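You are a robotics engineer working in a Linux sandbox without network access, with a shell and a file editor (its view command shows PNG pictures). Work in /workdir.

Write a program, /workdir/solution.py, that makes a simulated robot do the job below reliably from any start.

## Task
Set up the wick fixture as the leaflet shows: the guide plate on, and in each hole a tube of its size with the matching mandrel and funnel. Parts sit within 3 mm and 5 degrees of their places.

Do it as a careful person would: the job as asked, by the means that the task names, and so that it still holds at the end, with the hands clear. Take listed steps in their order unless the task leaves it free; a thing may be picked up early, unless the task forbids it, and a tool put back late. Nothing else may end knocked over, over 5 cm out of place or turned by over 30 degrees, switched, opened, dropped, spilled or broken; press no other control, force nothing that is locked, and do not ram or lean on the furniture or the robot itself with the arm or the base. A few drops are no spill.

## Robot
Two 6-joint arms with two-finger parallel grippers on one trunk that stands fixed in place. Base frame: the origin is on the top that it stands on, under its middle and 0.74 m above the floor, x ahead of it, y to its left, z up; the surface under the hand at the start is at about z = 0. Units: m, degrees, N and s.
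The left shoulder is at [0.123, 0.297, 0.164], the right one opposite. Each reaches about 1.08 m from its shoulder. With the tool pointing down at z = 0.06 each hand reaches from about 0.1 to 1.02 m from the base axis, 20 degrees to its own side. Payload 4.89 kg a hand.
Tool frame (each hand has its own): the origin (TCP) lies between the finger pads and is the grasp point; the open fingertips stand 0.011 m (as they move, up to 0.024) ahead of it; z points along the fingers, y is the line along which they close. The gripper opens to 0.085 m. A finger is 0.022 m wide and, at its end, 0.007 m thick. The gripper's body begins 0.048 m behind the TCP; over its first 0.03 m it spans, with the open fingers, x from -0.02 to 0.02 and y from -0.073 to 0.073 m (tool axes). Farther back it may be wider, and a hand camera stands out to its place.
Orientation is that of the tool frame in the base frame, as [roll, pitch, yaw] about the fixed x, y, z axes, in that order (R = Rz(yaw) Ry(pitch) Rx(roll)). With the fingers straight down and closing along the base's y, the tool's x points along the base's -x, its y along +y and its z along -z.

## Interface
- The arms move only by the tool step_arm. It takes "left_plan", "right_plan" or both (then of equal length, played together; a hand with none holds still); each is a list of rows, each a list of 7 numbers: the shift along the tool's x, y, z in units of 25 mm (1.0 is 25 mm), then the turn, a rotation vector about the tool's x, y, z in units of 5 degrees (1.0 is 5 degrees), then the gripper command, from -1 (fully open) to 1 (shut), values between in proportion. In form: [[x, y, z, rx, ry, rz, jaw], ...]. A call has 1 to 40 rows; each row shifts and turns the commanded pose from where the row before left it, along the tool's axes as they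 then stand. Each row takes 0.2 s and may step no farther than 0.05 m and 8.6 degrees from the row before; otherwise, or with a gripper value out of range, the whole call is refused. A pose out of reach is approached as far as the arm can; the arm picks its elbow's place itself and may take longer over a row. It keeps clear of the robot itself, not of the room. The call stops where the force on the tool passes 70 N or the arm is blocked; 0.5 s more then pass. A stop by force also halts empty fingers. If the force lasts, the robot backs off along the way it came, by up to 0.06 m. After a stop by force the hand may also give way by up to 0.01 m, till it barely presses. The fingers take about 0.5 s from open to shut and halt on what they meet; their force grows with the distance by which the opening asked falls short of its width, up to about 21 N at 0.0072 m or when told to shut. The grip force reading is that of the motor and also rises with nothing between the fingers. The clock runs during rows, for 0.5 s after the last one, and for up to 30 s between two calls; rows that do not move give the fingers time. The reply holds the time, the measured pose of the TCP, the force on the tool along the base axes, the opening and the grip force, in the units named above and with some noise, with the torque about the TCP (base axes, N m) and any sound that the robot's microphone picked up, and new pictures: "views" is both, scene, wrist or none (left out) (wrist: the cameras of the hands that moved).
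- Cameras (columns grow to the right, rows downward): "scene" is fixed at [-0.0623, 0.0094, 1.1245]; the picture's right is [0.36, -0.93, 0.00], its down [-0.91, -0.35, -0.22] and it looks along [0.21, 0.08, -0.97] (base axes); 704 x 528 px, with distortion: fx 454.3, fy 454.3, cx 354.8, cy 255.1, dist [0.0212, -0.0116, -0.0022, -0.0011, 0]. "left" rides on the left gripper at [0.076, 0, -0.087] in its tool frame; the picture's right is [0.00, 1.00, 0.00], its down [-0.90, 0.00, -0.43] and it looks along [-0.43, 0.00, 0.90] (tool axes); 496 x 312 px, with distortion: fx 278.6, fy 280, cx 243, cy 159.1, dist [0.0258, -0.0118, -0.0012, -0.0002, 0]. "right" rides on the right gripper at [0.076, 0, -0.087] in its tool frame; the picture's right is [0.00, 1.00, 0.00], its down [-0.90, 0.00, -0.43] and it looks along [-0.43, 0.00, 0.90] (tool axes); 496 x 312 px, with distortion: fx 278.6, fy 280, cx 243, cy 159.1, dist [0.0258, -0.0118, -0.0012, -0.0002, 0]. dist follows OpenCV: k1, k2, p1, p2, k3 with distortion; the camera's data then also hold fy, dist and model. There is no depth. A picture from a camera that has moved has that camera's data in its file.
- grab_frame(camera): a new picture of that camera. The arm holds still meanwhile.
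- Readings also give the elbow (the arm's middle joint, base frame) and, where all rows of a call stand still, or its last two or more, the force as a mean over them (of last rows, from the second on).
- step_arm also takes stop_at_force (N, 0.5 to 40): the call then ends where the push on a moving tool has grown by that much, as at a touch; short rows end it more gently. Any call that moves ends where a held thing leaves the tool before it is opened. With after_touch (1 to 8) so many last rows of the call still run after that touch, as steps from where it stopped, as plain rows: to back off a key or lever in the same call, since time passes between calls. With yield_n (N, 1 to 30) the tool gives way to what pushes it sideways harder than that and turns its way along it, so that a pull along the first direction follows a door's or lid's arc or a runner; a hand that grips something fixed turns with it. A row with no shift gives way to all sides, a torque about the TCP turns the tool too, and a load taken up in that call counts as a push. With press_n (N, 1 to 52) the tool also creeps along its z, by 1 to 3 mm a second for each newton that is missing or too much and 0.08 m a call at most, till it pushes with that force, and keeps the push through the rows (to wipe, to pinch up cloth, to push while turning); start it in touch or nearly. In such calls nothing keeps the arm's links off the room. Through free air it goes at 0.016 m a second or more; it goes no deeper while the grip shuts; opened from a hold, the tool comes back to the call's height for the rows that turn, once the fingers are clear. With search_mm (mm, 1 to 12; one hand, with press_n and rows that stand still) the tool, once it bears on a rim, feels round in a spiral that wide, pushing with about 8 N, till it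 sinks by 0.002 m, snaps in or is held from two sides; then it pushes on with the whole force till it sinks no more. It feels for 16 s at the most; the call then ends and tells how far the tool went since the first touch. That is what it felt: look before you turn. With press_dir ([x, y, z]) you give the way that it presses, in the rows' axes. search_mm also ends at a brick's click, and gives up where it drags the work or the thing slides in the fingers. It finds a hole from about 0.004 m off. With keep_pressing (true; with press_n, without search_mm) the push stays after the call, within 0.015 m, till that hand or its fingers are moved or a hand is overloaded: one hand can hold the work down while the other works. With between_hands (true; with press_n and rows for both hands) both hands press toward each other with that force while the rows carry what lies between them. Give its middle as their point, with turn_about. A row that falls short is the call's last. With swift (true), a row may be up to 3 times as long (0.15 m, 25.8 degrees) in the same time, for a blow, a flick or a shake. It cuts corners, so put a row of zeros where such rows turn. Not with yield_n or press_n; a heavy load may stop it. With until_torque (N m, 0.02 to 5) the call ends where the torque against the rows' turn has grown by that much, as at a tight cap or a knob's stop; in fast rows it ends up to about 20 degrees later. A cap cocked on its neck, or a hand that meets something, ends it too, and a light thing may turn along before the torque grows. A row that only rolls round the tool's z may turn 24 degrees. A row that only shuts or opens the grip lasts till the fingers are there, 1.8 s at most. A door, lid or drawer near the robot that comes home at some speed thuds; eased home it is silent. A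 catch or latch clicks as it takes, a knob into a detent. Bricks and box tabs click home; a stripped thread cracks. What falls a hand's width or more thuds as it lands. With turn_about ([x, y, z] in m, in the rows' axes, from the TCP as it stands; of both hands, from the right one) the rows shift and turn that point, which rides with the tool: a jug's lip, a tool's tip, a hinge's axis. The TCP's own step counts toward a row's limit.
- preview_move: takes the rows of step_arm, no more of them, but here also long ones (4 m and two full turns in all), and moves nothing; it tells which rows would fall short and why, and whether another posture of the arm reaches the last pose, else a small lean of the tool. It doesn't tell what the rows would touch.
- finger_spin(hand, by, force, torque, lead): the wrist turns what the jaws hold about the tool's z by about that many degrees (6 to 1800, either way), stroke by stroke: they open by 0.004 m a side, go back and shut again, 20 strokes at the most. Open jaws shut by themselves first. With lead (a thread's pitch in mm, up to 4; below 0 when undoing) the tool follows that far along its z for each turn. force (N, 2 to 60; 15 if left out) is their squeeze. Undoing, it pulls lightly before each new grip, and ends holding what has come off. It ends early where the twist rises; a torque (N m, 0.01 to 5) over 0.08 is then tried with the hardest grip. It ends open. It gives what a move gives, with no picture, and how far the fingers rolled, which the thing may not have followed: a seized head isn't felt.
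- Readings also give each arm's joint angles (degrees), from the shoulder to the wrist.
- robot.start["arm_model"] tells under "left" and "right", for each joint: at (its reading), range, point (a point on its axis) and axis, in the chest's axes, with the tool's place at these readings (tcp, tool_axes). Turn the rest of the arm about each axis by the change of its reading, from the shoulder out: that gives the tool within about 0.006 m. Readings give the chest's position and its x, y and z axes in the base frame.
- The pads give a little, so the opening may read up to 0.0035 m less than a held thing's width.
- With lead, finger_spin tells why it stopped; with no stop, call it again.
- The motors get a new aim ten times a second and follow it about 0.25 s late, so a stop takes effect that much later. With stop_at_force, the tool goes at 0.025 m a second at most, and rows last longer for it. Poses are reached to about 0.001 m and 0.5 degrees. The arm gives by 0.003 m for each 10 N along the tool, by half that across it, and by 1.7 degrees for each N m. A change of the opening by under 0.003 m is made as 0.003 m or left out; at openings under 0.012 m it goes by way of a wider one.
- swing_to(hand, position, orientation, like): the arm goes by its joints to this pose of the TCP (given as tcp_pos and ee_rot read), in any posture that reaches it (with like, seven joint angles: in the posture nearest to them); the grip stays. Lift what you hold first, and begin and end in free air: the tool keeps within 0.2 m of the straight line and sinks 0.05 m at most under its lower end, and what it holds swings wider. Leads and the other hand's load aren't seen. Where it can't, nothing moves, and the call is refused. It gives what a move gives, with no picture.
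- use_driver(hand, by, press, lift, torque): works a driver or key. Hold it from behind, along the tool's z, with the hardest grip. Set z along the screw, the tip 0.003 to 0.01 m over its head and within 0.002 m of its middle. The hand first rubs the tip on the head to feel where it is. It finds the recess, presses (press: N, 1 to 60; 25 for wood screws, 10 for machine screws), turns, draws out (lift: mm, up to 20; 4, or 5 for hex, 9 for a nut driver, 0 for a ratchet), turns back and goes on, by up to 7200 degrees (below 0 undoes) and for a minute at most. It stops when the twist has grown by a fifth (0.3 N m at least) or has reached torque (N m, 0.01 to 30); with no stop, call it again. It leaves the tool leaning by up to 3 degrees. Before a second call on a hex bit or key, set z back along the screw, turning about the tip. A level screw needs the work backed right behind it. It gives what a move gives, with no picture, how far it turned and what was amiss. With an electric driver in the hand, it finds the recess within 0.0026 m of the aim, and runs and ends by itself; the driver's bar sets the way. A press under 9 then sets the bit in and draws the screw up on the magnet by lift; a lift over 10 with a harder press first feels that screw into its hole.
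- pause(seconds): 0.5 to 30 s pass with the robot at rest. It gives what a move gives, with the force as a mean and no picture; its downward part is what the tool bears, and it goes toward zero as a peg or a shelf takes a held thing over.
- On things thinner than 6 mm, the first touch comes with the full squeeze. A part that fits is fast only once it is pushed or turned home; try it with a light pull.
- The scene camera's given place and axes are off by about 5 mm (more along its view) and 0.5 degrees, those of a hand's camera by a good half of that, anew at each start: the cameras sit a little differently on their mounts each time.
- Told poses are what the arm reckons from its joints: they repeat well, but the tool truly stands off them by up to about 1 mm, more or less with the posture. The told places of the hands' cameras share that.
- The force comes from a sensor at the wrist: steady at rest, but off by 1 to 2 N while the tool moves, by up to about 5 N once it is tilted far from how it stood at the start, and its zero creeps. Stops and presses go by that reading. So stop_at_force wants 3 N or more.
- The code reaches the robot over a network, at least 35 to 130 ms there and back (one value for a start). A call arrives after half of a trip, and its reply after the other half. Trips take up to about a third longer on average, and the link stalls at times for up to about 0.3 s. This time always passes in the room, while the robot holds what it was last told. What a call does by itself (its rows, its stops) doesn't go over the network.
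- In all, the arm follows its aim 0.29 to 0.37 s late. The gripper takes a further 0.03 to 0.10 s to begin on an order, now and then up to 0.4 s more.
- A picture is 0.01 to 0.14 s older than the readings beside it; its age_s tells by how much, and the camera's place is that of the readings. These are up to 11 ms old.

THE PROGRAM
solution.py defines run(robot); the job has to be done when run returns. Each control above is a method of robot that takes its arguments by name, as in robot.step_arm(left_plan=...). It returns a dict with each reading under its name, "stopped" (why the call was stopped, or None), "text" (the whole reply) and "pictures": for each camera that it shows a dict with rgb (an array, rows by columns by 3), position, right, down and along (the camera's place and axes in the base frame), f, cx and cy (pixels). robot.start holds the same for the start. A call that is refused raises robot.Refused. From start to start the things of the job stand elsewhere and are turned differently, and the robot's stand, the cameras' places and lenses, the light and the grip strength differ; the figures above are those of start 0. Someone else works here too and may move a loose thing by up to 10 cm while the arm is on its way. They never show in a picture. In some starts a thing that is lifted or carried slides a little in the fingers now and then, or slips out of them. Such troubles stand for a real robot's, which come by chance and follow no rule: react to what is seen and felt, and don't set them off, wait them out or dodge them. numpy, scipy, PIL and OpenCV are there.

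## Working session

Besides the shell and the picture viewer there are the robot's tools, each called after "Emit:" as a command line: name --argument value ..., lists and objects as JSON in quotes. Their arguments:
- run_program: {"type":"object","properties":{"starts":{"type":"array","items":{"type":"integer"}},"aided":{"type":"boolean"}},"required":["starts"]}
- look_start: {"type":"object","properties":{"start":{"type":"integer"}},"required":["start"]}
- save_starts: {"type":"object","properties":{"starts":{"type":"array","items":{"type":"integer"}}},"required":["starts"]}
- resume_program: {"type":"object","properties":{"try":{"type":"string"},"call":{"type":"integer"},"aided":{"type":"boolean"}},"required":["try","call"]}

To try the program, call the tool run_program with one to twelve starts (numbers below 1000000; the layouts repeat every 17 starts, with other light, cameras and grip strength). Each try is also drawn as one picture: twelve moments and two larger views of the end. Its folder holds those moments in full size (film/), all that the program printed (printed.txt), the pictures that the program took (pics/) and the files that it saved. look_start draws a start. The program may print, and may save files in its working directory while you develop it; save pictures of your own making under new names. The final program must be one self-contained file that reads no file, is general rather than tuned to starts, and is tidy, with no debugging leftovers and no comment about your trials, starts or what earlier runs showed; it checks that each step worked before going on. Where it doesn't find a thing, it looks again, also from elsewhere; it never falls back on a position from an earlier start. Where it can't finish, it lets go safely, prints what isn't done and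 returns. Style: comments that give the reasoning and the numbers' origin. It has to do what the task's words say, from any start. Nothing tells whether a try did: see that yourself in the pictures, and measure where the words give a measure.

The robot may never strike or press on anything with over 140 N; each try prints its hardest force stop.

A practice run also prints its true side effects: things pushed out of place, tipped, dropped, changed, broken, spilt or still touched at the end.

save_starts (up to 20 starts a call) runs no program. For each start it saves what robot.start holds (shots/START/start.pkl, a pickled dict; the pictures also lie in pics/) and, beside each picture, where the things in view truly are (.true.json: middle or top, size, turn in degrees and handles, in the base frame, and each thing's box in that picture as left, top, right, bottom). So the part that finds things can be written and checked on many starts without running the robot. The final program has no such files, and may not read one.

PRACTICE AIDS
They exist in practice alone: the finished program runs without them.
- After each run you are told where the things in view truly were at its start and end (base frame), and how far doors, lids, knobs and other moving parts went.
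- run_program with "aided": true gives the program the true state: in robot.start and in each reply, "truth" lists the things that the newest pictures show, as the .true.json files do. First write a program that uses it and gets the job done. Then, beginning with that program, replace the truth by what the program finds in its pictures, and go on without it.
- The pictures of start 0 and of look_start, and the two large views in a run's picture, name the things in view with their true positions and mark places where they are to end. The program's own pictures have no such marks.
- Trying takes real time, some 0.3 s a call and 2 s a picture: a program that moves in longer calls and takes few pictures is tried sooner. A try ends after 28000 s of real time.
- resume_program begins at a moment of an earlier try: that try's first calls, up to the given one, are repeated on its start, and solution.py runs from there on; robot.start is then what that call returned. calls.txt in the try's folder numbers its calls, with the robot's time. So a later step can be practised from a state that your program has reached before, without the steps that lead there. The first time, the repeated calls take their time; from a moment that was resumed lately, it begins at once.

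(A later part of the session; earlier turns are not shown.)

```bash
cd /workdir && ls -la . dev runs | head -100 && cat dev/build.sh && wc -l dev/p*.py
```

```text
.:
total 120
drwxr-xr-x  8 agent agent  4096 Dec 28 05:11 .
drwxr-xr-x 22 root  root   4096 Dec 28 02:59 ..
drwxr-xr-x  2 agent agent  4096 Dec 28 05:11 dev
drwxr-xr-x  2 agent agent  4096 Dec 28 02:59 pics
drwxr-xr-x 52 agent agent  4096 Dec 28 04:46 runs
drwxr-xr-x 19 agent agent  4096 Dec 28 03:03 shots
-rw-r--r--  1 agent agent 88139 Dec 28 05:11 solution.py
drwxr-xr-x  3 agent agent  4096 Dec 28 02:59 start0
drwxr-xr-x  2 agent agent  4096 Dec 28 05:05 tmp

dev:
total 240
drwxr-xr-x 2 agent agent  4096 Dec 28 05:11 .
drwxr-xr-x 8 agent agent  4096 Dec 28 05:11 ..
-rw-r--r-- 1 agent agent  2104 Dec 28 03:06 base.py
-rwxr-xr-x 1 agent agent   262 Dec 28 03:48 build.sh
-rw-r--r-- 1 agent agent  2951 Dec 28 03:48 devlog.py
-rw-r--r-- 1 agent agent   989 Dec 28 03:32 draw.py
-rw-r--r-- 1 agent agent  1457 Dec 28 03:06 ex1.py
-rw-r--r-- 1 agent agent  1454 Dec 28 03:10 ex2.py
-rw-r--r-- 1 agent agent  3747 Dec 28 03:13 ex3.py
-rw-r--r-- 1 agent agent  1472 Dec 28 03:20 ex4.py
-rw-r--r-- 1 agent agent  1521 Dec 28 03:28 ex5.py
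-rw-r--r-- 1 agent agent  1060 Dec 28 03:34 ex6.py
-rw-r--r-- 1 agent agent  2448 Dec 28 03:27 feas.py
-rw-r--r-- 1 agent agent  3892 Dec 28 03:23 fitcol.py
-rw-r--r-- 1 agent agent  2191 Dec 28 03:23 fitcol2.py
-rw-r--r-- 1 agent agent  3008 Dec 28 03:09 geo.py
-rw-r--r-- 1 agent agent   681 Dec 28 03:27 layouts.py
-rw-r--r-- 1 agent agent  1130 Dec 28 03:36 lg.py
-rw-r--r-- 1 agent agent  1014 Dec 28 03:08 mont.py
-rw-r--r-- 1 agent agent 16689 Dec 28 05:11 old_p6_job.py.txt
-rw-r--r-- 1 agent agent 12547 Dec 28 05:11 p1_model.py
-rw-r--r-- 1 agent agent 17005 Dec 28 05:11 p2_vision.py
-rw-r--r-- 1 agent agent  8166 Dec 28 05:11 p3_hand.py
-rw-r--r-- 1 agent agent  7055 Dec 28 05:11 p4_search.py
-rw-r--r-- 1 agent agent 13879 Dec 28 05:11 p5_place.py
-rw-r--r-- 1 agent agent 11218 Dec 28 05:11 p6_sight.py
-rw-r--r-- 1 agent agent 15318 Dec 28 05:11 p7_job.py
-rw-r--r-- 1 agent agent  2243 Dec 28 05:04 rp.py
-rw-r--r-- 1 agent agent  1025 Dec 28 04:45 sm.py
-rw-r--r-- 1 agent agent  3109 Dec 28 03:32 t1.py
-rw-r--r-- 1 agent agent  1800 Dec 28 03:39 t2.py
-rw-r--r-- 1 agent agent   878 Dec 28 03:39 t3.py
-rw-r--r-- 1 agent agent   595 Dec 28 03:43 t4.py
-rw-r--r-- 1 agent agent  1551 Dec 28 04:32 t5.py
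-rw-r--r-- 1 agent agent  1973 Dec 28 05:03 t6.py
-rw-r--r-- 1 agent agent  1659 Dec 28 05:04 t7.py
-rw-r--r-- 1 agent agent  1704 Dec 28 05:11 t8.py
-rw-r--r-- 1 agent agent   563 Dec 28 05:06 t9.py

runs:
total 208
drwxr-xr-x 52 agent agent 4096 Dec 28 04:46 .
drwxr-xr-x  8 agent agent 4096 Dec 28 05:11 ..
drwxr-xr-x  3 agent agent 4096 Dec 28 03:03 002_start13
drwxr-xr-x  4 agent agent 4096 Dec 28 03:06 003_start1
drwxr-xr-x  4 agent agent 4096 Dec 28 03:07 004_start1
drwxr-xr-x  4 agent agent 4096 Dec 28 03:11 005_start1
drwxr-xr-x  4 agent agent 4096 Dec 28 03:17 006_start15
drwxr-xr-x  4 agent agent 4096 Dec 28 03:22 007_start5
drwxr-xr-x  4 agent agent 4096 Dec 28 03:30 008_start15
drwxr-xr-x  4 agent agent 4096 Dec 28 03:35 009_start17
drwxr-xr-x  4 agent agent 4096 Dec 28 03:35 009_start18
drwxr-xr-x  4 agent agent 4096 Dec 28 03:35 009_start19
drwxr-xr-x  4 agent agent 4096 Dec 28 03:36 009_start20
drwxr-xr-x  4 agent agent 4096 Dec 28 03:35 009_start21
drwxr-xr-x  4 agent agent 4096 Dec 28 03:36 009_start22
drwxr-xr-x  4 agent agent 4096 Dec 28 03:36 009_start23
drwxr-xr-x  4 agent agent 4096 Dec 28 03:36 009_start24
drwxr-xr-x  4 agent agent 4096 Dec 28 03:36 009_start25
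drwxr-xr-x  4 agent agent 4096 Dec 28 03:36 009_start26
drwxr-xr-x  4 agent agent 4096 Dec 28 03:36 009_start27
drwxr-xr-x  4 agent agent 4096 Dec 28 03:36 009_start28
drwxr-xr-x  4 agent agent 4096 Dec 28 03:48 010_start18
drwxr-xr-x  4 agent agent 4096 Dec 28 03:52 011_start18
drwxr-xr-x  4 agent agent 4096 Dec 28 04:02 012_start18
drwxr-xr-x  4 agent agent 4096 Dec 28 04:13 013_start29
drwxr-xr-x  4 agent agent 4096 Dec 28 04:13 013_start30
drwxr-xr-x  4 agent agent 4096 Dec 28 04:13 013_start31
drwxr-xr-x  4 agent agent 4096 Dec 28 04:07 013_start32
drwxr-xr-x  4 agent agent 4096 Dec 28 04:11 013_start33
drwxr-xr-x  4 agent agent 4096 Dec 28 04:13 013_start34
drwxr-xr-x  4 agent agent 4096 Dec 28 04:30 014_start35
drwxr-xr-x  4 agent agent 4096 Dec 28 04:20 014_start36
drwxr-xr-x  4 agent agent 4096 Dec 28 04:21 014_start37
drwxr-xr-x  4 agent agent 4096 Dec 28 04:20 014_start38
drwxr-xr-x  4 agent agent 4096 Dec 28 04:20 014_start39
drwxr-xr-x  4 agent agent 4096 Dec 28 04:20 014_start40
drwxr-xr-x  4 agent agent 4096 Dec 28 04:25 014_start41
drwxr-xr-x  4 agent agent 4096 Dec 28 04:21 014_start42
drwxr-xr-x  4 agent agent 4096 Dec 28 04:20 014_start43
drwxr-xr-x  4 agent agent 4096 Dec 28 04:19 014_start44
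drwxr-xr-x  4 agent agent 4096 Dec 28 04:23 014_start45
drwxr-xr-x  4 agent agent 4096 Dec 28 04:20 014_start46
drwxr-xr-x  4 agent agent 4096 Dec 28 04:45 015_start36
drwxr-xr-x  4 agent agent 4096 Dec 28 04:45 015_start44
#!/bin/bash
# build.sh dev | final
cd /workdir/dev
if [ "$1" = final ]; then cat p[0-9]_*.py | grep -v '#D$' > ../solution.py; else cat p[0-9]_*.py devlog.py > ../solution.py; fi
python -m py_compile ../solution.py && wc -l ../solution.py; rm -rf ../__pycache__
  279 dev/p1_model.py
  327 dev/p2_vision.py
  168 dev/p3_hand.py
  132 dev/p4_search.py
  271 dev/p5_place.py
  193 dev/p6_sight.py
  313 dev/p7_job.py
 1683 total
```

```bash
cd /workdir && cat dev/p1_model.py dev/p2_vision.py
```

```text
"""Set up the wick fixture in the leaflet's order: guide plate, tubes, mandrels, funnels.

Everything is found with the hand cameras: a survey from above gives rough places, and a
model of each thing's edges is then fitted to close pictures, on the table, in the hand and in
its seat.  Lengths are in metres, angles in degrees, frames are 4 x 4 matrices in the base frame.
"""
import itertools
from contextlib import contextmanager, suppress
from dataclasses import dataclass, field

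import cv2
import numpy as np
from scipy import fft, ndimage
from scipy.spatial.transform import Rotation

MM = 1e-3
UP = np.array([0.0, 0.0, 1.0])


class Setback(Exception):
    """A step did not work; it may be tried again after a new look."""


class NoWay(Setback):
    """An arm cannot get to a pose, and has not moved."""


# ---------------------------------------------------------------------------------- frames

def frame(position=(0, 0, 0), yaw=0.0, pitch=0.0, roll=0.0):
    matrix = np.eye(4)
    matrix[:3, :3] = Rotation.from_euler("xyz", [roll, pitch, yaw], degrees=True).as_matrix()
    matrix[:3, 3] = position
    return matrix


def nudge(step):
    """The frame of a small step: three shifts, then a rotation vector in degrees."""
    matrix = np.eye(4)
    matrix[:3, :3] = Rotation.from_rotvec(step[3:6], degrees=True).as_matrix()
    matrix[:3, 3] = step[:3]
    return matrix


def shifted(pose, shift):
    moved = pose.copy()
    moved[:3, 3] += shift
    return moved


def apply(pose, points):
    return np.asarray(points, float) @ pose[:3, :3].T + pose[:3, 3]


def unit(vectors):
    return vectors / np.maximum(np.linalg.norm(vectors, axis=-1, keepdims=True), 1e-12)


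def heading(vector):
    return float(np.degrees(np.arctan2(vector[1], vector[0])))


def wrap(angle):
    return (angle + 180.0) % 360.0 - 180.0


def along_axis(origin, axis):
    """A frame at origin whose z is axis, reached from upright by the shortest turn."""
    axis = unit(np.asarray(axis, float))
    slope = np.degrees(np.arccos(np.clip(axis[2], -1, 1)))
    return frame(origin, heading(axis), slope) @ frame(yaw=-heading(axis))


def lean(pose):
    """The angle between a frame's z and the vertical."""
    return float(np.degrees(np.arccos(np.clip(pose[2, 2], -1, 1))))


inverse = np.linalg.inv
FINGERS_DOWN = frame(pitch=180.0)


def tool(position, yaw, pitch=0.0):
    """A tool pose whose jaws close level.

    At yaw 0 the camera is on the robot's side and looks ahead.  A positive pitch raises the
    camera over the fingers, a negative one lowers it beside them.
    """
    return frame(position, yaw, pitch) @ FINGERS_DOWN


def tools(coordinates):
    """Tool poses for rows of x, y, z, yaw, pitch, roll."""
    poses = np.tile(np.eye(4), (len(coordinates), 1, 1))
    poses[:, :3, :3] = Rotation.from_euler("xyz", coordinates[:, :2:-1], degrees=True).as_matrix()
    poses[:, :3, 3] = coordinates[:, :3]
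    return poses @ FINGERS_DOWN


def tool_angles(pose):
    """Yaw, pitch and roll of a tool pose, as tool() counts them."""
    return Rotation.from_matrix((pose @ FINGERS_DOWN)[:3, :3]).as_euler("xyz", degrees=True)[::-1]


# ------------------------------------------------------------------------------- the parts
# Sizes are the parts' own, triangulated from hand-camera pictures.  Bars have their x along
# their length and their origin in the middle of the top face.

SEATS = (-0.0675, -0.0225, 0.0225, 0.0675)      # 45 mm pitch, in the block and in both racks
SEAT_IS_WIDE = (True, False, False, True)       # the leaflet's and the block's 12, 10, 10, 12 mm
POSTS = (-0.105, 0.105)
BLOCK_SIZE = (0.240, 0.060, 0.030)
PLATE_SIZE = (0.240, 0.036, 0.010)
RACK_SIZE = (0.180, 0.044, 0.040)
PLATE_TOP = 0.072                               # plate lying on the posts' shoulders
PIN_TOP = 0.086
RACK_FLOOR = 0.005
SHEET_WIDTH, SHEET_HEIGHT, SHEET_LEAN, STAND_DEPTH = 0.420, 0.297, 29.0, 0.195


# ---------------------------------------------------------------------- solids and clearance

@dataclass
class Solid:
    """A box whose upright edges are rounded by radius; with no length and width, a cylinder."""
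    pose: np.ndarray
    half: tuple
    radius: float = 0.0


def bar_solid(pose, size):
    return Solid(pose @ frame((0, 0, -size[2] / 2)), tuple(np.array(size) / 2))


def cylinder(start, end, radius):
    start, end = np.asarray(start, float), np.asarray(end, float)
    return Solid(along_axis((start + end) / 2, end - start),
                 (0.0, 0.0, np.linalg.norm(end - start) / 2), radius)


def gap_to_solids(centres, radii, solids):
    """For each pose (first axis), the least gap between its balls and the solids."""
    gap = np.ones(len(centres))
    for solid in solids:
        local = np.abs((centres - solid.pose[:3, 3]) @ solid.pose[:3, :3]) - solid.half
        side = np.hypot(np.maximum(local[..., 0], 0), np.maximum(local[..., 1], 0)) - solid.radius
        distance = np.hypot(np.maximum(side, 0), np.maximum(local[..., 2], 0))
        gap = np.minimum(gap, (distance - radii).min(axis=1))
    return gap


def gap_to_links(centres, radii, start, end, radius):
    """The same for one capsule that moves with the pose."""
    span = (end - start)[:, None]
    offset = centres - start[:, None]
    share = np.clip((offset * span).sum(-1) / (span * span).sum(-1), 0, 1)
    return (np.linalg.norm(offset - share[..., None] * span, axis=-1) - radii).min(axis=1) - radius


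# The mast between the arms: foot, bracket and pole, as large as preview_move takes them.
MAST = [cylinder((0, 0, 0), (0, 0, 0.042), 0.051),
        cylinder((0, 0, 0), (0, 0, 0.090), 0.036),
        Solid(frame((-0.010, 0, 0.093)), (0.089, 0.036, 0.013)),
        cylinder((0.002, 0, 0.10), (-0.038, 0, 0.26), 0.017),
        cylinder((-0.038, 0, 0.26), (-0.192, 0, 0.90), 0.045)]


PAD = 0.011     # half the width of a pad; its last 22 mm are what grips


def fingertip(opening):
    """How far the fingertips stand ahead of the TCP: 11 mm when open, 24 mm when shut."""
    return 0.024 - 0.013 * (max(opening - 0.010, 0.0) / 0.075) ** 2.3


def hand_balls(opening):
    """Rows of x, y, z, radius in the tool frame that fill the fingers, gripper and camera."""
    tip, half = fingertip(opening), opening / 2
    balls = []
    for side in (-1, 1):
        balls += [(x, side * (half + 0.004), tip - back, 0.0045)
                  for x in (-0.007, 0.0, 0.007) for back in (0.0045, 0.012)]
        balls += [(x, side * (half + 0.008), tip - 0.023, 0.008) for x in (-0.004, 0.004)]
        balls += [(0, side * (half + 0.011), tip - 0.038, 0.013),
                  (0, side * (half + 0.015), tip - 0.055, 0.017),
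                  (0, side * (0.038 + 0.35 * half), -0.060, 0.023),
                  (0, side * 0.045, -0.082, 0.023)]
    balls += [(0, 0, -0.070, 0.025), (0, 0, -0.100, 0.042), (0.050, 0, -0.112, 0.018),
              (0.083, -0.006, -0.103, 0.018), (0.083, 0.006, -0.103, 0.018)]
    return np.array(balls)


class Arm:
    """Where an arm's links are for given tool poses, elbow up as it stands at the start.

    The lengths are the distances between the joint axes in robot.start["arm_model"].
    """
    SHOULDER_HEIGHT, UPPER, FORE, WRIST, REACH_BACK = 0.164, 0.425, 0.392, 0.100, 0.242
    UPPER_ASIDE, FORE_ASIDE, TOOL_ASIDE = 0.138, 0.007, 0.134

    def __init__(self, base):
        self.base = np.array([base[0], base[1], 0.0])
        self.inward = np.sign(base[1])          # the two arms mirror each other

    def bearing(self, points):
        offset = np.atleast_2d(points)[:, :2] - self.base[:2]
        aside = np.clip(self.TOOL_ASIDE / np.linalg.norm(offset, axis=1), -1, 1)
        return np.arctan2(offset[:, 1], offset[:, 0]) + self.inward * np.arcsin(aside)

    def links(self, poses):
        """Capsules (start, end, radius) by name, and whether each pose is within the joints' range."""
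        pointing = poses[:, :3, 2]
        wrist = poses[:, :3, 3] - self.REACH_BACK * pointing
        bearing = self.bearing(wrist)
        ahead = np.stack([np.cos(bearing), np.sin(bearing), 0 * bearing], axis=1)
        aside = self.inward * np.cross(ahead, UP)
        wrist_axis = self.inward * unit(np.cross(aside, pointing))
        fore_end = wrist - self.WRIST * wrist_axis - self.TOOL_ASIDE * aside
        shoulder = self.base + self.SHOULDER_HEIGHT * UP + 0 * ahead
        out, up = ((fore_end - shoulder) * ahead).sum(1), (fore_end - shoulder)[:, 2]
        bend = np.arccos(np.clip((out ** 2 + up ** 2 - self.UPPER ** 2 - self.FORE ** 2)
                                 / (2 * self.UPPER * self.FORE), -1, 1))
        raise_ = np.arctan2(out, up) - np.arctan2(self.FORE * np.sin(bend),
                                                  self.UPPER + self.FORE * np.cos(bend))
        elbow = shoulder + self.UPPER * (np.sin(raise_)[:, None] * ahead + np.cos(raise_)[:, None] * UP)
        # Limits: a few degrees inside the joints' ranges, and away from the straight elbow
        # and the straight wrist, where small tool moves need large joint moves.
        roll_cosine = -(poses[:, :3, 0] * wrist_axis).sum(1)
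        within = ((np.linalg.norm((wrist - self.base)[:, :2], axis=1) > self.TOOL_ASIDE + 0.02)
                  & (bend > np.radians(15)) & (bend < np.radians(161))
                  & (raise_ > np.radians(-90)) & (np.abs(bearing) < np.radians(150))
                  & (np.abs((aside * pointing).sum(1)) < 0.91)
                  & (roll_cosine > np.cos(np.radians(170))))
        return {"base": (self.base + 0 * ahead, self.base + 0.183 * UP + 0 * ahead, 0.075),
                "shoulder": (shoulder, shoulder + 0.158 * aside, 0.062),
                "upper": (shoulder + self.UPPER_ASIDE * aside, elbow + self.UPPER_ASIDE * aside, 0.055),
                "elbow": (elbow, elbow + 0.147 * aside, 0.060),
                "fore": (elbow + self.FORE_ASIDE * aside, fore_end + self.FORE_ASIDE * aside, 0.045),
                "wrist 1": (fore_end - 0.013 * aside, fore_end + 0.127 * aside, 0.048),
                "wrist 2": (wrist - 0.110 * wrist_axis, wrist + 0.010 * wrist_axis, 0.043),
                "wrist 3": (wrist - 0.020 * pointing, wrist + 0.130 * pointing, 0.043)}, within

    def solids(self, pose, opening, margin=0.035):
        """The arm as an obstacle for the other one."""
        links, _ = self.links(pose[None])
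        solids = []
        for start, end, radius in links.values():
            cap = radius * unit(end[0] - start[0])
            solids.append(cylinder(start[0] - cap, end[0] + cap, radius + margin))
        return solids + [Solid(pose @ frame((0.035, 0, -0.050)), (0.070, 0.035 + opening / 2, 0.075))]

    def gaps(self, poses, opening, room, robot, load=None):
        """For each pose, the gap to the room and the gap to the robot itself.

        load holds the balls of a held thing in the tool frame.  Out of reach counts as no gap.
        """
        links, within = self.links(poses)

        def balls_of(names):
            counts = [12 if name in ("upper", "fore") else 5 for name in names]
            centres = [np.linspace(links[name][0], links[name][1], count, axis=1)
                       for name, count in zip(names, counts)]
            return np.concatenate(centres, axis=1), np.repeat([links[name][2] for name in names], counts)

        carried = hand_balls(opening) if load is None else np.vstack([hand_balls(opening), load])
        centres = carried[:, :3] @ poses[:, :3, :3].transpose(0, 2, 1) + poses[:, None, :3, 3]
        wrist_centres, wrist_radii = balls_of(["wrist 1", "wrist 2", "wrist 3"])
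        end = np.concatenate([centres, wrist_centres], axis=1), np.r_[carried[:, 3], wrist_radii]
        arm_centres, arm_radii = balls_of(["shoulder", "upper", "elbow", "fore"])
        whole = np.concatenate([end[0], arm_centres], axis=1), np.r_[end[1], arm_radii]
        # The fingertips may go down to the table; the rest of the hand has to stay off it.
        above_table = (end[0][..., 2] - end[1] + np.where(end[1] < 0.01, 0.012, 0)).min(axis=1)
        room_gap = np.minimum(gap_to_solids(*whole, room), above_table)
        # The radii of these three include the margin that the robot keeps from itself.
        robot_gap = np.min([gap_to_links(*end, *links["base"][:2], 0.090),
                            gap_to_links(*end, *links["shoulder"][:2], 0.068),
                            gap_to_links(*end, *links["upper"][:2], 0.086),
                            gap_to_solids(*whole, robot)], axis=0)
        return room_gap, np.where(within, robot_gap, -1.0)


# -------------------------------------------------------------------------- edge models

def line_edges(start, end, count):
    start, end = np.asarray(start, float), np.asarray(end, float)
    shares = (np.arange(count)[:, None] + 0.5) / count
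    return np.hstack([start + shares * (end - start), np.tile(unit(end - start), (count, 1))])


def circle_edges(centre, radius, count):
    angle = np.arange(count) * 2 * np.pi / count
    radial = np.stack([np.cos(angle), np.sin(angle), 0 * angle], axis=1)
    return np.hstack([centre + radius * radial, np.cross(UP, radial)])


@dataclass
class Bar:
    """A flat bar with holes (place along it, diameter).  Edges are rows of point and tangent."""
    size: tuple
    holes: tuple = ()

    def top_edges(self):
        length, width = self.size[0] / 2, self.size[1] / 2
        edges = [line_edges((-length, side * width, 0), (length, side * width, 0), 40) for side in (-1, 1)]
        edges += [line_edges((side * length, -width, 0), (side * length, width, 0), 14) for side in (-1, 1)]
        return np.vstack(edges + [circle_edges((place, 0, 0), bore / 2, 16) for place, bore in self.holes])

    def edges(self, eye):
        """What an eye at this place in the bar's frame sees: the top, and the foot of near sides."""
        top = self.top_edges()
        outward = np.isclose(np.abs(top[:, :2]), np.array(self.size[:2]) / 2) * np.sign(top[:, :2])
        near = (outward * (eye[:2] - top[:, :2])).sum(1) > 0
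        return np.vstack([top, top[near] - (0, 0, self.size[2], 0, 0, 0)])


@dataclass
class Turned:
    """A round part standing on its origin: a profile of (height, radius), and such circles inside it."""
    profile: tuple
    inside: tuple = ()          # the first is its mouth
    shown_from: float = 0.0     # below this height it is inside a hole

    @property
    def length(self):
        return self.profile[-1][0]

    @property
    def radius(self):
        return max(radius for _, radius in self.profile)

    def radius_at(self, height):
        return np.interp(height, *np.transpose(self.profile), left=0, right=0)

    def sunk(self, depth):
        return Turned(self.profile, self.inside, depth)

    def edges(self, eye):
        # At its very outline a glossy part mirrors what is behind it, so it looks a little thinner.
        profile = [(height, radius - 0.35 * MM) for height, radius in self.profile]
        edges = [circle_edges((0, 0, height), radius, 32) for height, radius in (profile[0], profile[-1])]
        distance, bearing = np.hypot(eye[0], eye[1]), np.arctan2(eye[1], eye[0])
        for (low, low_radius), (high, high_radius) in zip(profile, profile[1:]):
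            # The outline of a cone is where its surface normal is square to the line of sight.
            cosine = (low_radius + (high_radius - low_radius) / (high - low) * (eye[2] - low)) / max(distance, MM)
            if abs(cosine) < 1:
                for angle in bearing + np.arccos(cosine) * np.array([-1, 1]):
                    radial = np.array([np.cos(angle), np.sin(angle), 0])
                    edges.append(line_edges(low * UP + low_radius * radial, high * UP + high_radius * radial,
                                            int(np.clip((high - low) / (1.5 * MM), 1, 45))))
            if low_radius == high_radius and low > 0:
                edges.append(circle_edges((0, 0, low), low_radius, 24))
        edges = np.vstack(edges)
        # Drop what the part itself hides, by stepping from each point toward the eye.
        sight = edges[:, None, :3] + unit(eye - edges[:, :3])[:, None] * np.geomspace(0.5, 40, 14)[:, None] * MM
        hidden = (np.hypot(sight[..., 0], sight[..., 1]) < self.radius_at(sight[..., 2]) - 0.45 * MM).any(axis=1)
        edges = [edges[~hidden & (edges[:, 2] >= self.shown_from)]]
        for height, radius in self.inside if eye[2] > self.length else ():
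            circle = circle_edges((0, 0, height), radius, 24)
            at_mouth = circle[:, :2] + (eye[:2] - circle[:, :2]) * (self.length - height) / (eye[2] - height)
            edges.append(circle[np.linalg.norm(at_mouth, axis=1) < self.inside[0][1] + 0.1 * MM])
        return np.vstack(edges)


BLOCK = Bar(BLOCK_SIZE, tuple((seat, 0.0129 if wide else 0.0109) for seat, wide in zip(SEATS, SEAT_IS_WIDE)))
PLATE = Bar(PLATE_SIZE, BLOCK.holes + tuple((post, 0.0087) for post in POSTS))
RACK = Bar(RACK_SIZE)
# By kind and by whether it is the wide one.
SHAPES = {
    ("tube", True): Turned(((0, 0.003), (0.013, 0.006), (0.110, 0.006)), ((0.110, 0.005),)),
    ("tube", False): Turned(((0, 0.003), (0.012, 0.005), (0.110, 0.005)), ((0.110, 0.004),)),
    ("mandrel", True): Turned(((0, 0.002), (0.004, 0.0043), (0.125, 0.0043))),
    ("mandrel", False): Turned(((0, 0.002), (0.003, 0.0033), (0.125, 0.0033))),
    ("funnel", True): Turned(((0, 0.010), (0.0125, 0.010), (0.022, 0.014), (0.032, 0.014)),
                             ((0.032, 0.0127), (0.0235, 0.0127), (0.0135, 0.0055))),
    ("funnel", False): Turned(((0, 0.009), (0.0130, 0.009), (0.022, 0.014), (0.032, 0.014)),
                              ((0.032, 0.0127), (0.0235, 0.0127), (0.0135, 0.0045))),
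}


# ----------------------------------------------------------------------------- pictures

def camera_frame(picture):
    axes = np.column_stack([picture["right"], picture["down"], picture["along"]])
    matrix = frame(picture["position"])
    matrix[:3, :3] = Rotation.from_matrix(axes).as_matrix()
    return matrix


def edge_field(image, blur):
    """Edges as complex numbers: twice their direction, and a size that levels off toward 1.

    Doubling the angle makes dark-to-light and light-to-dark alike, which the metal parts need:
    they mirror the room and may be either.  Logarithms make shade and full light alike.
    """
    level = cv2.GaussianBlur(np.log(image + 12), (0, 0), blur)
    slope = (cv2.Sobel(level, cv2.CV_32F, 1, 0) + 1j * cv2.Sobel(level, cv2.CV_32F, 0, 1)) * blur / 8
    return ((slope ** 2).sum(-1) / ((np.abs(slope) ** 2).sum(-1) + 0.07 ** 2)).astype(np.complex64)


@dataclass
class Mount:
    """Where a camera sits on its tool as told, and the step from there to where it really is."""
    told: np.ndarray
    fix: np.ndarray = field(default_factory=lambda: np.eye(4))


class View:
    """A hand-camera picture with its lens and place, and what of it the robot itself hides."""

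    def __init__(self, picture, mount, opening):
        self.image = picture["rgb"].astype(np.float32)
        self.focal = np.array([picture["f"], picture.get("fy", picture["f"])])
        self.centre = np.array([picture["cx"], picture["cy"]])
        self.distortion = np.array(picture.get("dist", np.zeros(5)), float)
        self.told, self.mount = camera_frame(picture), mount
        self.tool = self.told @ inverse(mount.told)
        self.nearest = np.full(self.image.shape[:2], np.inf, np.float32)
        self.hide_hand(self.tool, opening)
        self.fingers, self.nearest = self.nearest, np.full_like(self.nearest, np.inf)
        self.opening = opening
        self._fields = {}

    @property
    def camera(self):
        return self.told @ self.mount.fix

    def pixels(self, points):
        """Pixels of points in the camera's frame."""
        depth = np.maximum(points[..., 2], 0.01)
        # Far outside the picture the lens polynomial would fold back into it.
        x, y = np.clip(points[..., 0] / depth, -1.2, 1.2), np.clip(points[..., 1] / depth, -1.2, 1.2)
        k1, k2, p1, p2, k3 = self.distortion
        square = x * x + y * y
        radial = 1 + square * (k1 + square * (k2 + square * k3))
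        return np.stack([x * radial + 2 * p1 * x * y + p2 * (square + 2 * x * x),
                         y * radial + 2 * p2 * x * y + p1 * (square + 2 * y * y)], axis=-1) * self.focal + self.centre

    def hide_balls(self, centres, radii):
        centres = apply(inverse(self.camera), centres)
        ring = circle_edges((0, 0, 0), 1.0, 16)[:, :3]
        for centre, radius in zip(centres, radii):
            if centre[2] > radius + 0.01:
                self._hide(apply(along_axis(centre, centre), 1.05 * radius * ring), centre[2])

    def hide_hand(self, pose, opening):
        balls = hand_balls(opening)
        self.hide_balls(apply(pose, balls[:, :3]), balls[:, 3] + MM)

    def hide_solids(self, solids):
        for solid in solids:
            corners = np.array(list(itertools.product((-1, 1), repeat=3))) * solid.half
            rim = corners[:, None] + circle_edges((0, 0, 0), solid.radius, 8)[None, :, :3]
            points = apply(inverse(self.camera) @ solid.pose, rim.reshape(-1, 3))
            # Points along its chords stand in for corners that lie behind the camera.
            points = np.linspace(points, points[::-1], 9).reshape(-1, 3)
            points = points[points[:, 2] > 0.02]
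            if len(points) > 2:
                self._hide(points, points[:, 2].min())

    def _hide(self, points, depth):
        patch = np.zeros(self.nearest.shape, np.uint8)
        cv2.fillConvexPoly(patch, cv2.convexHull(np.round(self.pixels(points)).astype(np.int32)), 1)
        np.minimum(self.nearest, depth, out=self.nearest, where=patch > 0)

    def shows(self, points):
        """Pixels of points in the camera's frame, their array index, and which are in plain view."""
        pixels = self.pixels(points)
        rows, columns = self.nearest.shape
        inside = ((pixels >= 3) & (pixels <= (columns - 4, rows - 4))).all(-1) & (points[..., 2] > 0.02)
        index = np.round(pixels * inside[..., None]).astype(np.int32)
        index = index[..., 1], index[..., 0]
        depth = points[..., 2] - 3 * MM
        # The camera looks along the gap between the pads, so the fingers hide nothing in it.
        in_gap = np.abs(apply(self.mount.told @ self.mount.fix, points)[..., 1]) < self.opening / 2 + 1.5 * MM
        return pixels, index, inside & (self.nearest[index] > depth) & (in_gap | (self.fingers[index] > depth))

    def trace(self, poses, edges):
        """Like shows(), with unit normals, for edges at one or many poses in the camera's frame."""
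        turn = np.swapaxes(poses[..., :3, :3], -1, -2)
        points = edges[:, :3] @ turn + poses[..., None, :3, 3]
        pixels, index, shown = self.shows(points)
        tangents = unit(self.pixels(points + 0.1 * MM * edges[:, 3:] @ turn) - pixels)
        return pixels, index, shown, tangents[..., ::-1] * (1, -1)

    def field(self, blur):
        if blur not in self._fields:
            self._fields[blur] = edge_field(self.image, blur)
        return self._fields[blur]

    def find_edges(self, pixels, normals, reach):
        """For each pixel, the offset along its normal to the best edge near it, and its contrast (0 to 1)."""
        offsets = np.arange(-np.ceil(reach) - 1.5, np.ceil(reach) + 1.6, 0.5)
        line = pixels[:, None] + offsets[:, None] * normals[:, None]
        across = normals[:, None, ::-1] * (1, -1)
        profile = np.mean([cv2.remap(self.image, (line + side * across).astype(np.float32), None, cv2.INTER_CUBIC,
                                     borderMode=cv2.BORDER_REPLICATE) for side in (-0.8, 0, 0.8)], axis=0)
        slope = np.linalg.norm(profile[:, 3:] - profile[:, :-3], axis=-1)
        level = (profile[:, 3:] + profile[:, :-3]).mean(-1)[:, 1:-1] / 2
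        offsets = offsets[2:-2][:-1] + 0.25
        before, here, after = slope[:, :-2], slope[:, 1:-1], slope[:, 2:]
        contrast = here / (here + 0.12 * level + 5) * ((here >= before) & (here > after))
        best = np.argmax(contrast * np.exp(-0.5 * (offsets / reach) ** 2), axis=1)
        pick = np.arange(len(pixels)), best
        bend = np.minimum((before + after - 2 * here)[pick], -1e-6)
        return offsets[best] + np.clip(0.25 * (before - after)[pick] / bend, -0.25, 0.25), contrast[pick]


# ------------------------------------------------------------------ fitting models to pictures

def best_match(views, shape, poses, blur=1.5, stay=0.0):
    """Of many poses near one another, the one whose edges the pictures bear out best, and its score.

    stay is the score that a pose loses by lying 10 mm or more from the middle one.
    """
    poses = np.asarray(poses)
    total, count, in_sight = np.zeros((3, len(poses)))
    for view in views:
        in_camera = inverse(view.camera) @ poses
        edges = shape.edges(inverse(in_camera[len(poses) // 2])[:3, 3])
        _, index, shown, normals = view.trace(in_camera, edges)
        total += (shown * (view.field(blur)[index] * (normals[..., 0] - 1j * normals[..., 1]) ** 2).real).sum(1)
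        count, in_sight = count + shown.sum(1), np.maximum(in_sight, shown.mean(1))
    # A pose must not gain by being mostly out of sight.
    scores = total / np.maximum(count, 1) * np.minimum(in_sight / 0.7, 1)
    moved = (poses - poses[len(poses) // 2])[:, :3] @ np.column_stack([edges[::10, :3], np.ones(len(edges[::10]))]).T
    best = np.argmax(scores - stay * np.minimum(np.linalg.norm(moved, axis=1).mean(1) / 0.010, 1))
    return poses[best], float(scores[best])


def around(pose, pivot=None, **spans):
    """A grid of poses about one; spans are (half range, step) for x, y, z, yaw, pitch in pivot's frame."""
    pivot = pose if pivot is None else pivot
    axes = [np.arange(-round(span / step), round(span / step) + 1) * step
            for span, step in (spans.get(name, (0, 1)) for name in ("x", "y", "z", "yaw", "pitch", "roll"))]
    return pivot @ tools(np.array(list(itertools.product(*axes)))) @ FINGERS_DOWN @ inverse(pivot) @ pose


def align(views, shape, in_camera, spread, reaches):
    """Adjust numbers till the shape's edges lie on the pictures' edges.

    in_camera(numbers, view) gives the shape's pose in that camera; spread is how far each number
    may be from zero.  Returns the numbers and the share of shown edge that was found within a pixel.
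    """
    spread = np.asarray(spread, float)
    scaled = np.zeros(len(spread))
    for reach in reaches:
        found = []
        for view in views:
            pose = in_camera(scaled * spread, view)
            edges = shape.edges(inverse(pose)[:3, 3])
            pixels, _, shown, normals = view.trace(pose, edges)
            if shown.any():
                offsets, contrast = view.find_edges(pixels[shown], normals[shown], reach)
                found.append((view, edges[shown, :3], pixels[shown] + offsets[:, None] * normals[shown],
                              normals[shown], contrast))
        if sum(len(match[1]) for match in found) < 20:
            return scaled * spread, 0.0

        def misfit(numbers):
            return np.concatenate([((view.pixels(apply(in_camera(numbers * spread, view), points)) - target)
                                    * normals).sum(1) for view, points, target, normals, _ in found])

        contrast = np.concatenate([match[4] for match in found])
        error = misfit(scaled)
        slopes = np.stack([(misfit(scaled + 0.01 * one) - error) / 0.01 for one in np.eye(len(spread))], axis=1)
        step = np.zeros(len(spread))
        for _ in range(8):
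            # Edges count by their contrast, and fade out where they disagree with the rest.
            weight = contrast ** 2 / (1 + ((error + slopes @ step) / (0.5 * reach)) ** 2) ** 2
            step = -np.linalg.solve(slopes.T * weight @ slopes + np.eye(len(spread)),
                                    slopes.T * weight @ error + scaled)
        scaled += step
    return scaled * spread, float(np.mean((np.abs(misfit(scaled)) < 1.0) & (contrast > 0.4)))


def fit(views, shape, pose, spread, pivot=None, reaches=(3, 2, 1.5, 1.5)):
    """Refine a pose; spread is in mm and degrees along pivot's axes."""
    pivot = pose if pivot is None else pivot
    rest = inverse(pivot) @ pose

    def in_camera(step, view):
        return inverse(view.camera) @ pivot @ nudge(step) @ rest

    step, support = align(views, shape, in_camera, np.multiply(spread, [MM] * 3 + [1] * 3), reaches)
    return pivot @ nudge(step) @ rest, support


def settle(views, shape, grid, spread, pivot=None):
    """The best of a grid of poses, refined, with a score sharp enough to choose between such results."""
    pose, _ = best_match(views, shape, grid, stay=0.03)
    pose, _ = fit(views, shape, pose, spread, pivot)
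    return best_match(views, shape, [pose], blur=1.0)


def calibrate(views, block):
    """Find from pictures of the block how one camera really sits, and where that arm finds the block."""
    mount = views[0].mount

    def in_camera(numbers, view):
        return inverse(view.told @ mount.fix @ nudge(numbers[6:])) @ block @ nudge(numbers[:6])

    # The block lies flat at a known height; the camera is told to 3 mm and 0.3 degrees.
    spread = [10 * MM, 10 * MM, 0.1 * MM, 0.02, 0.02, 3.0] + [3 * MM] * 3 + [0.4] * 3
    numbers, support = align(views, BLOCK, in_camera, spread, (9, 7, 5, 3, 2, 1.5, 1.5))
    mount.fix = mount.fix @ nudge(numbers[6:])
    return block @ nudge(numbers[:6]), support
```

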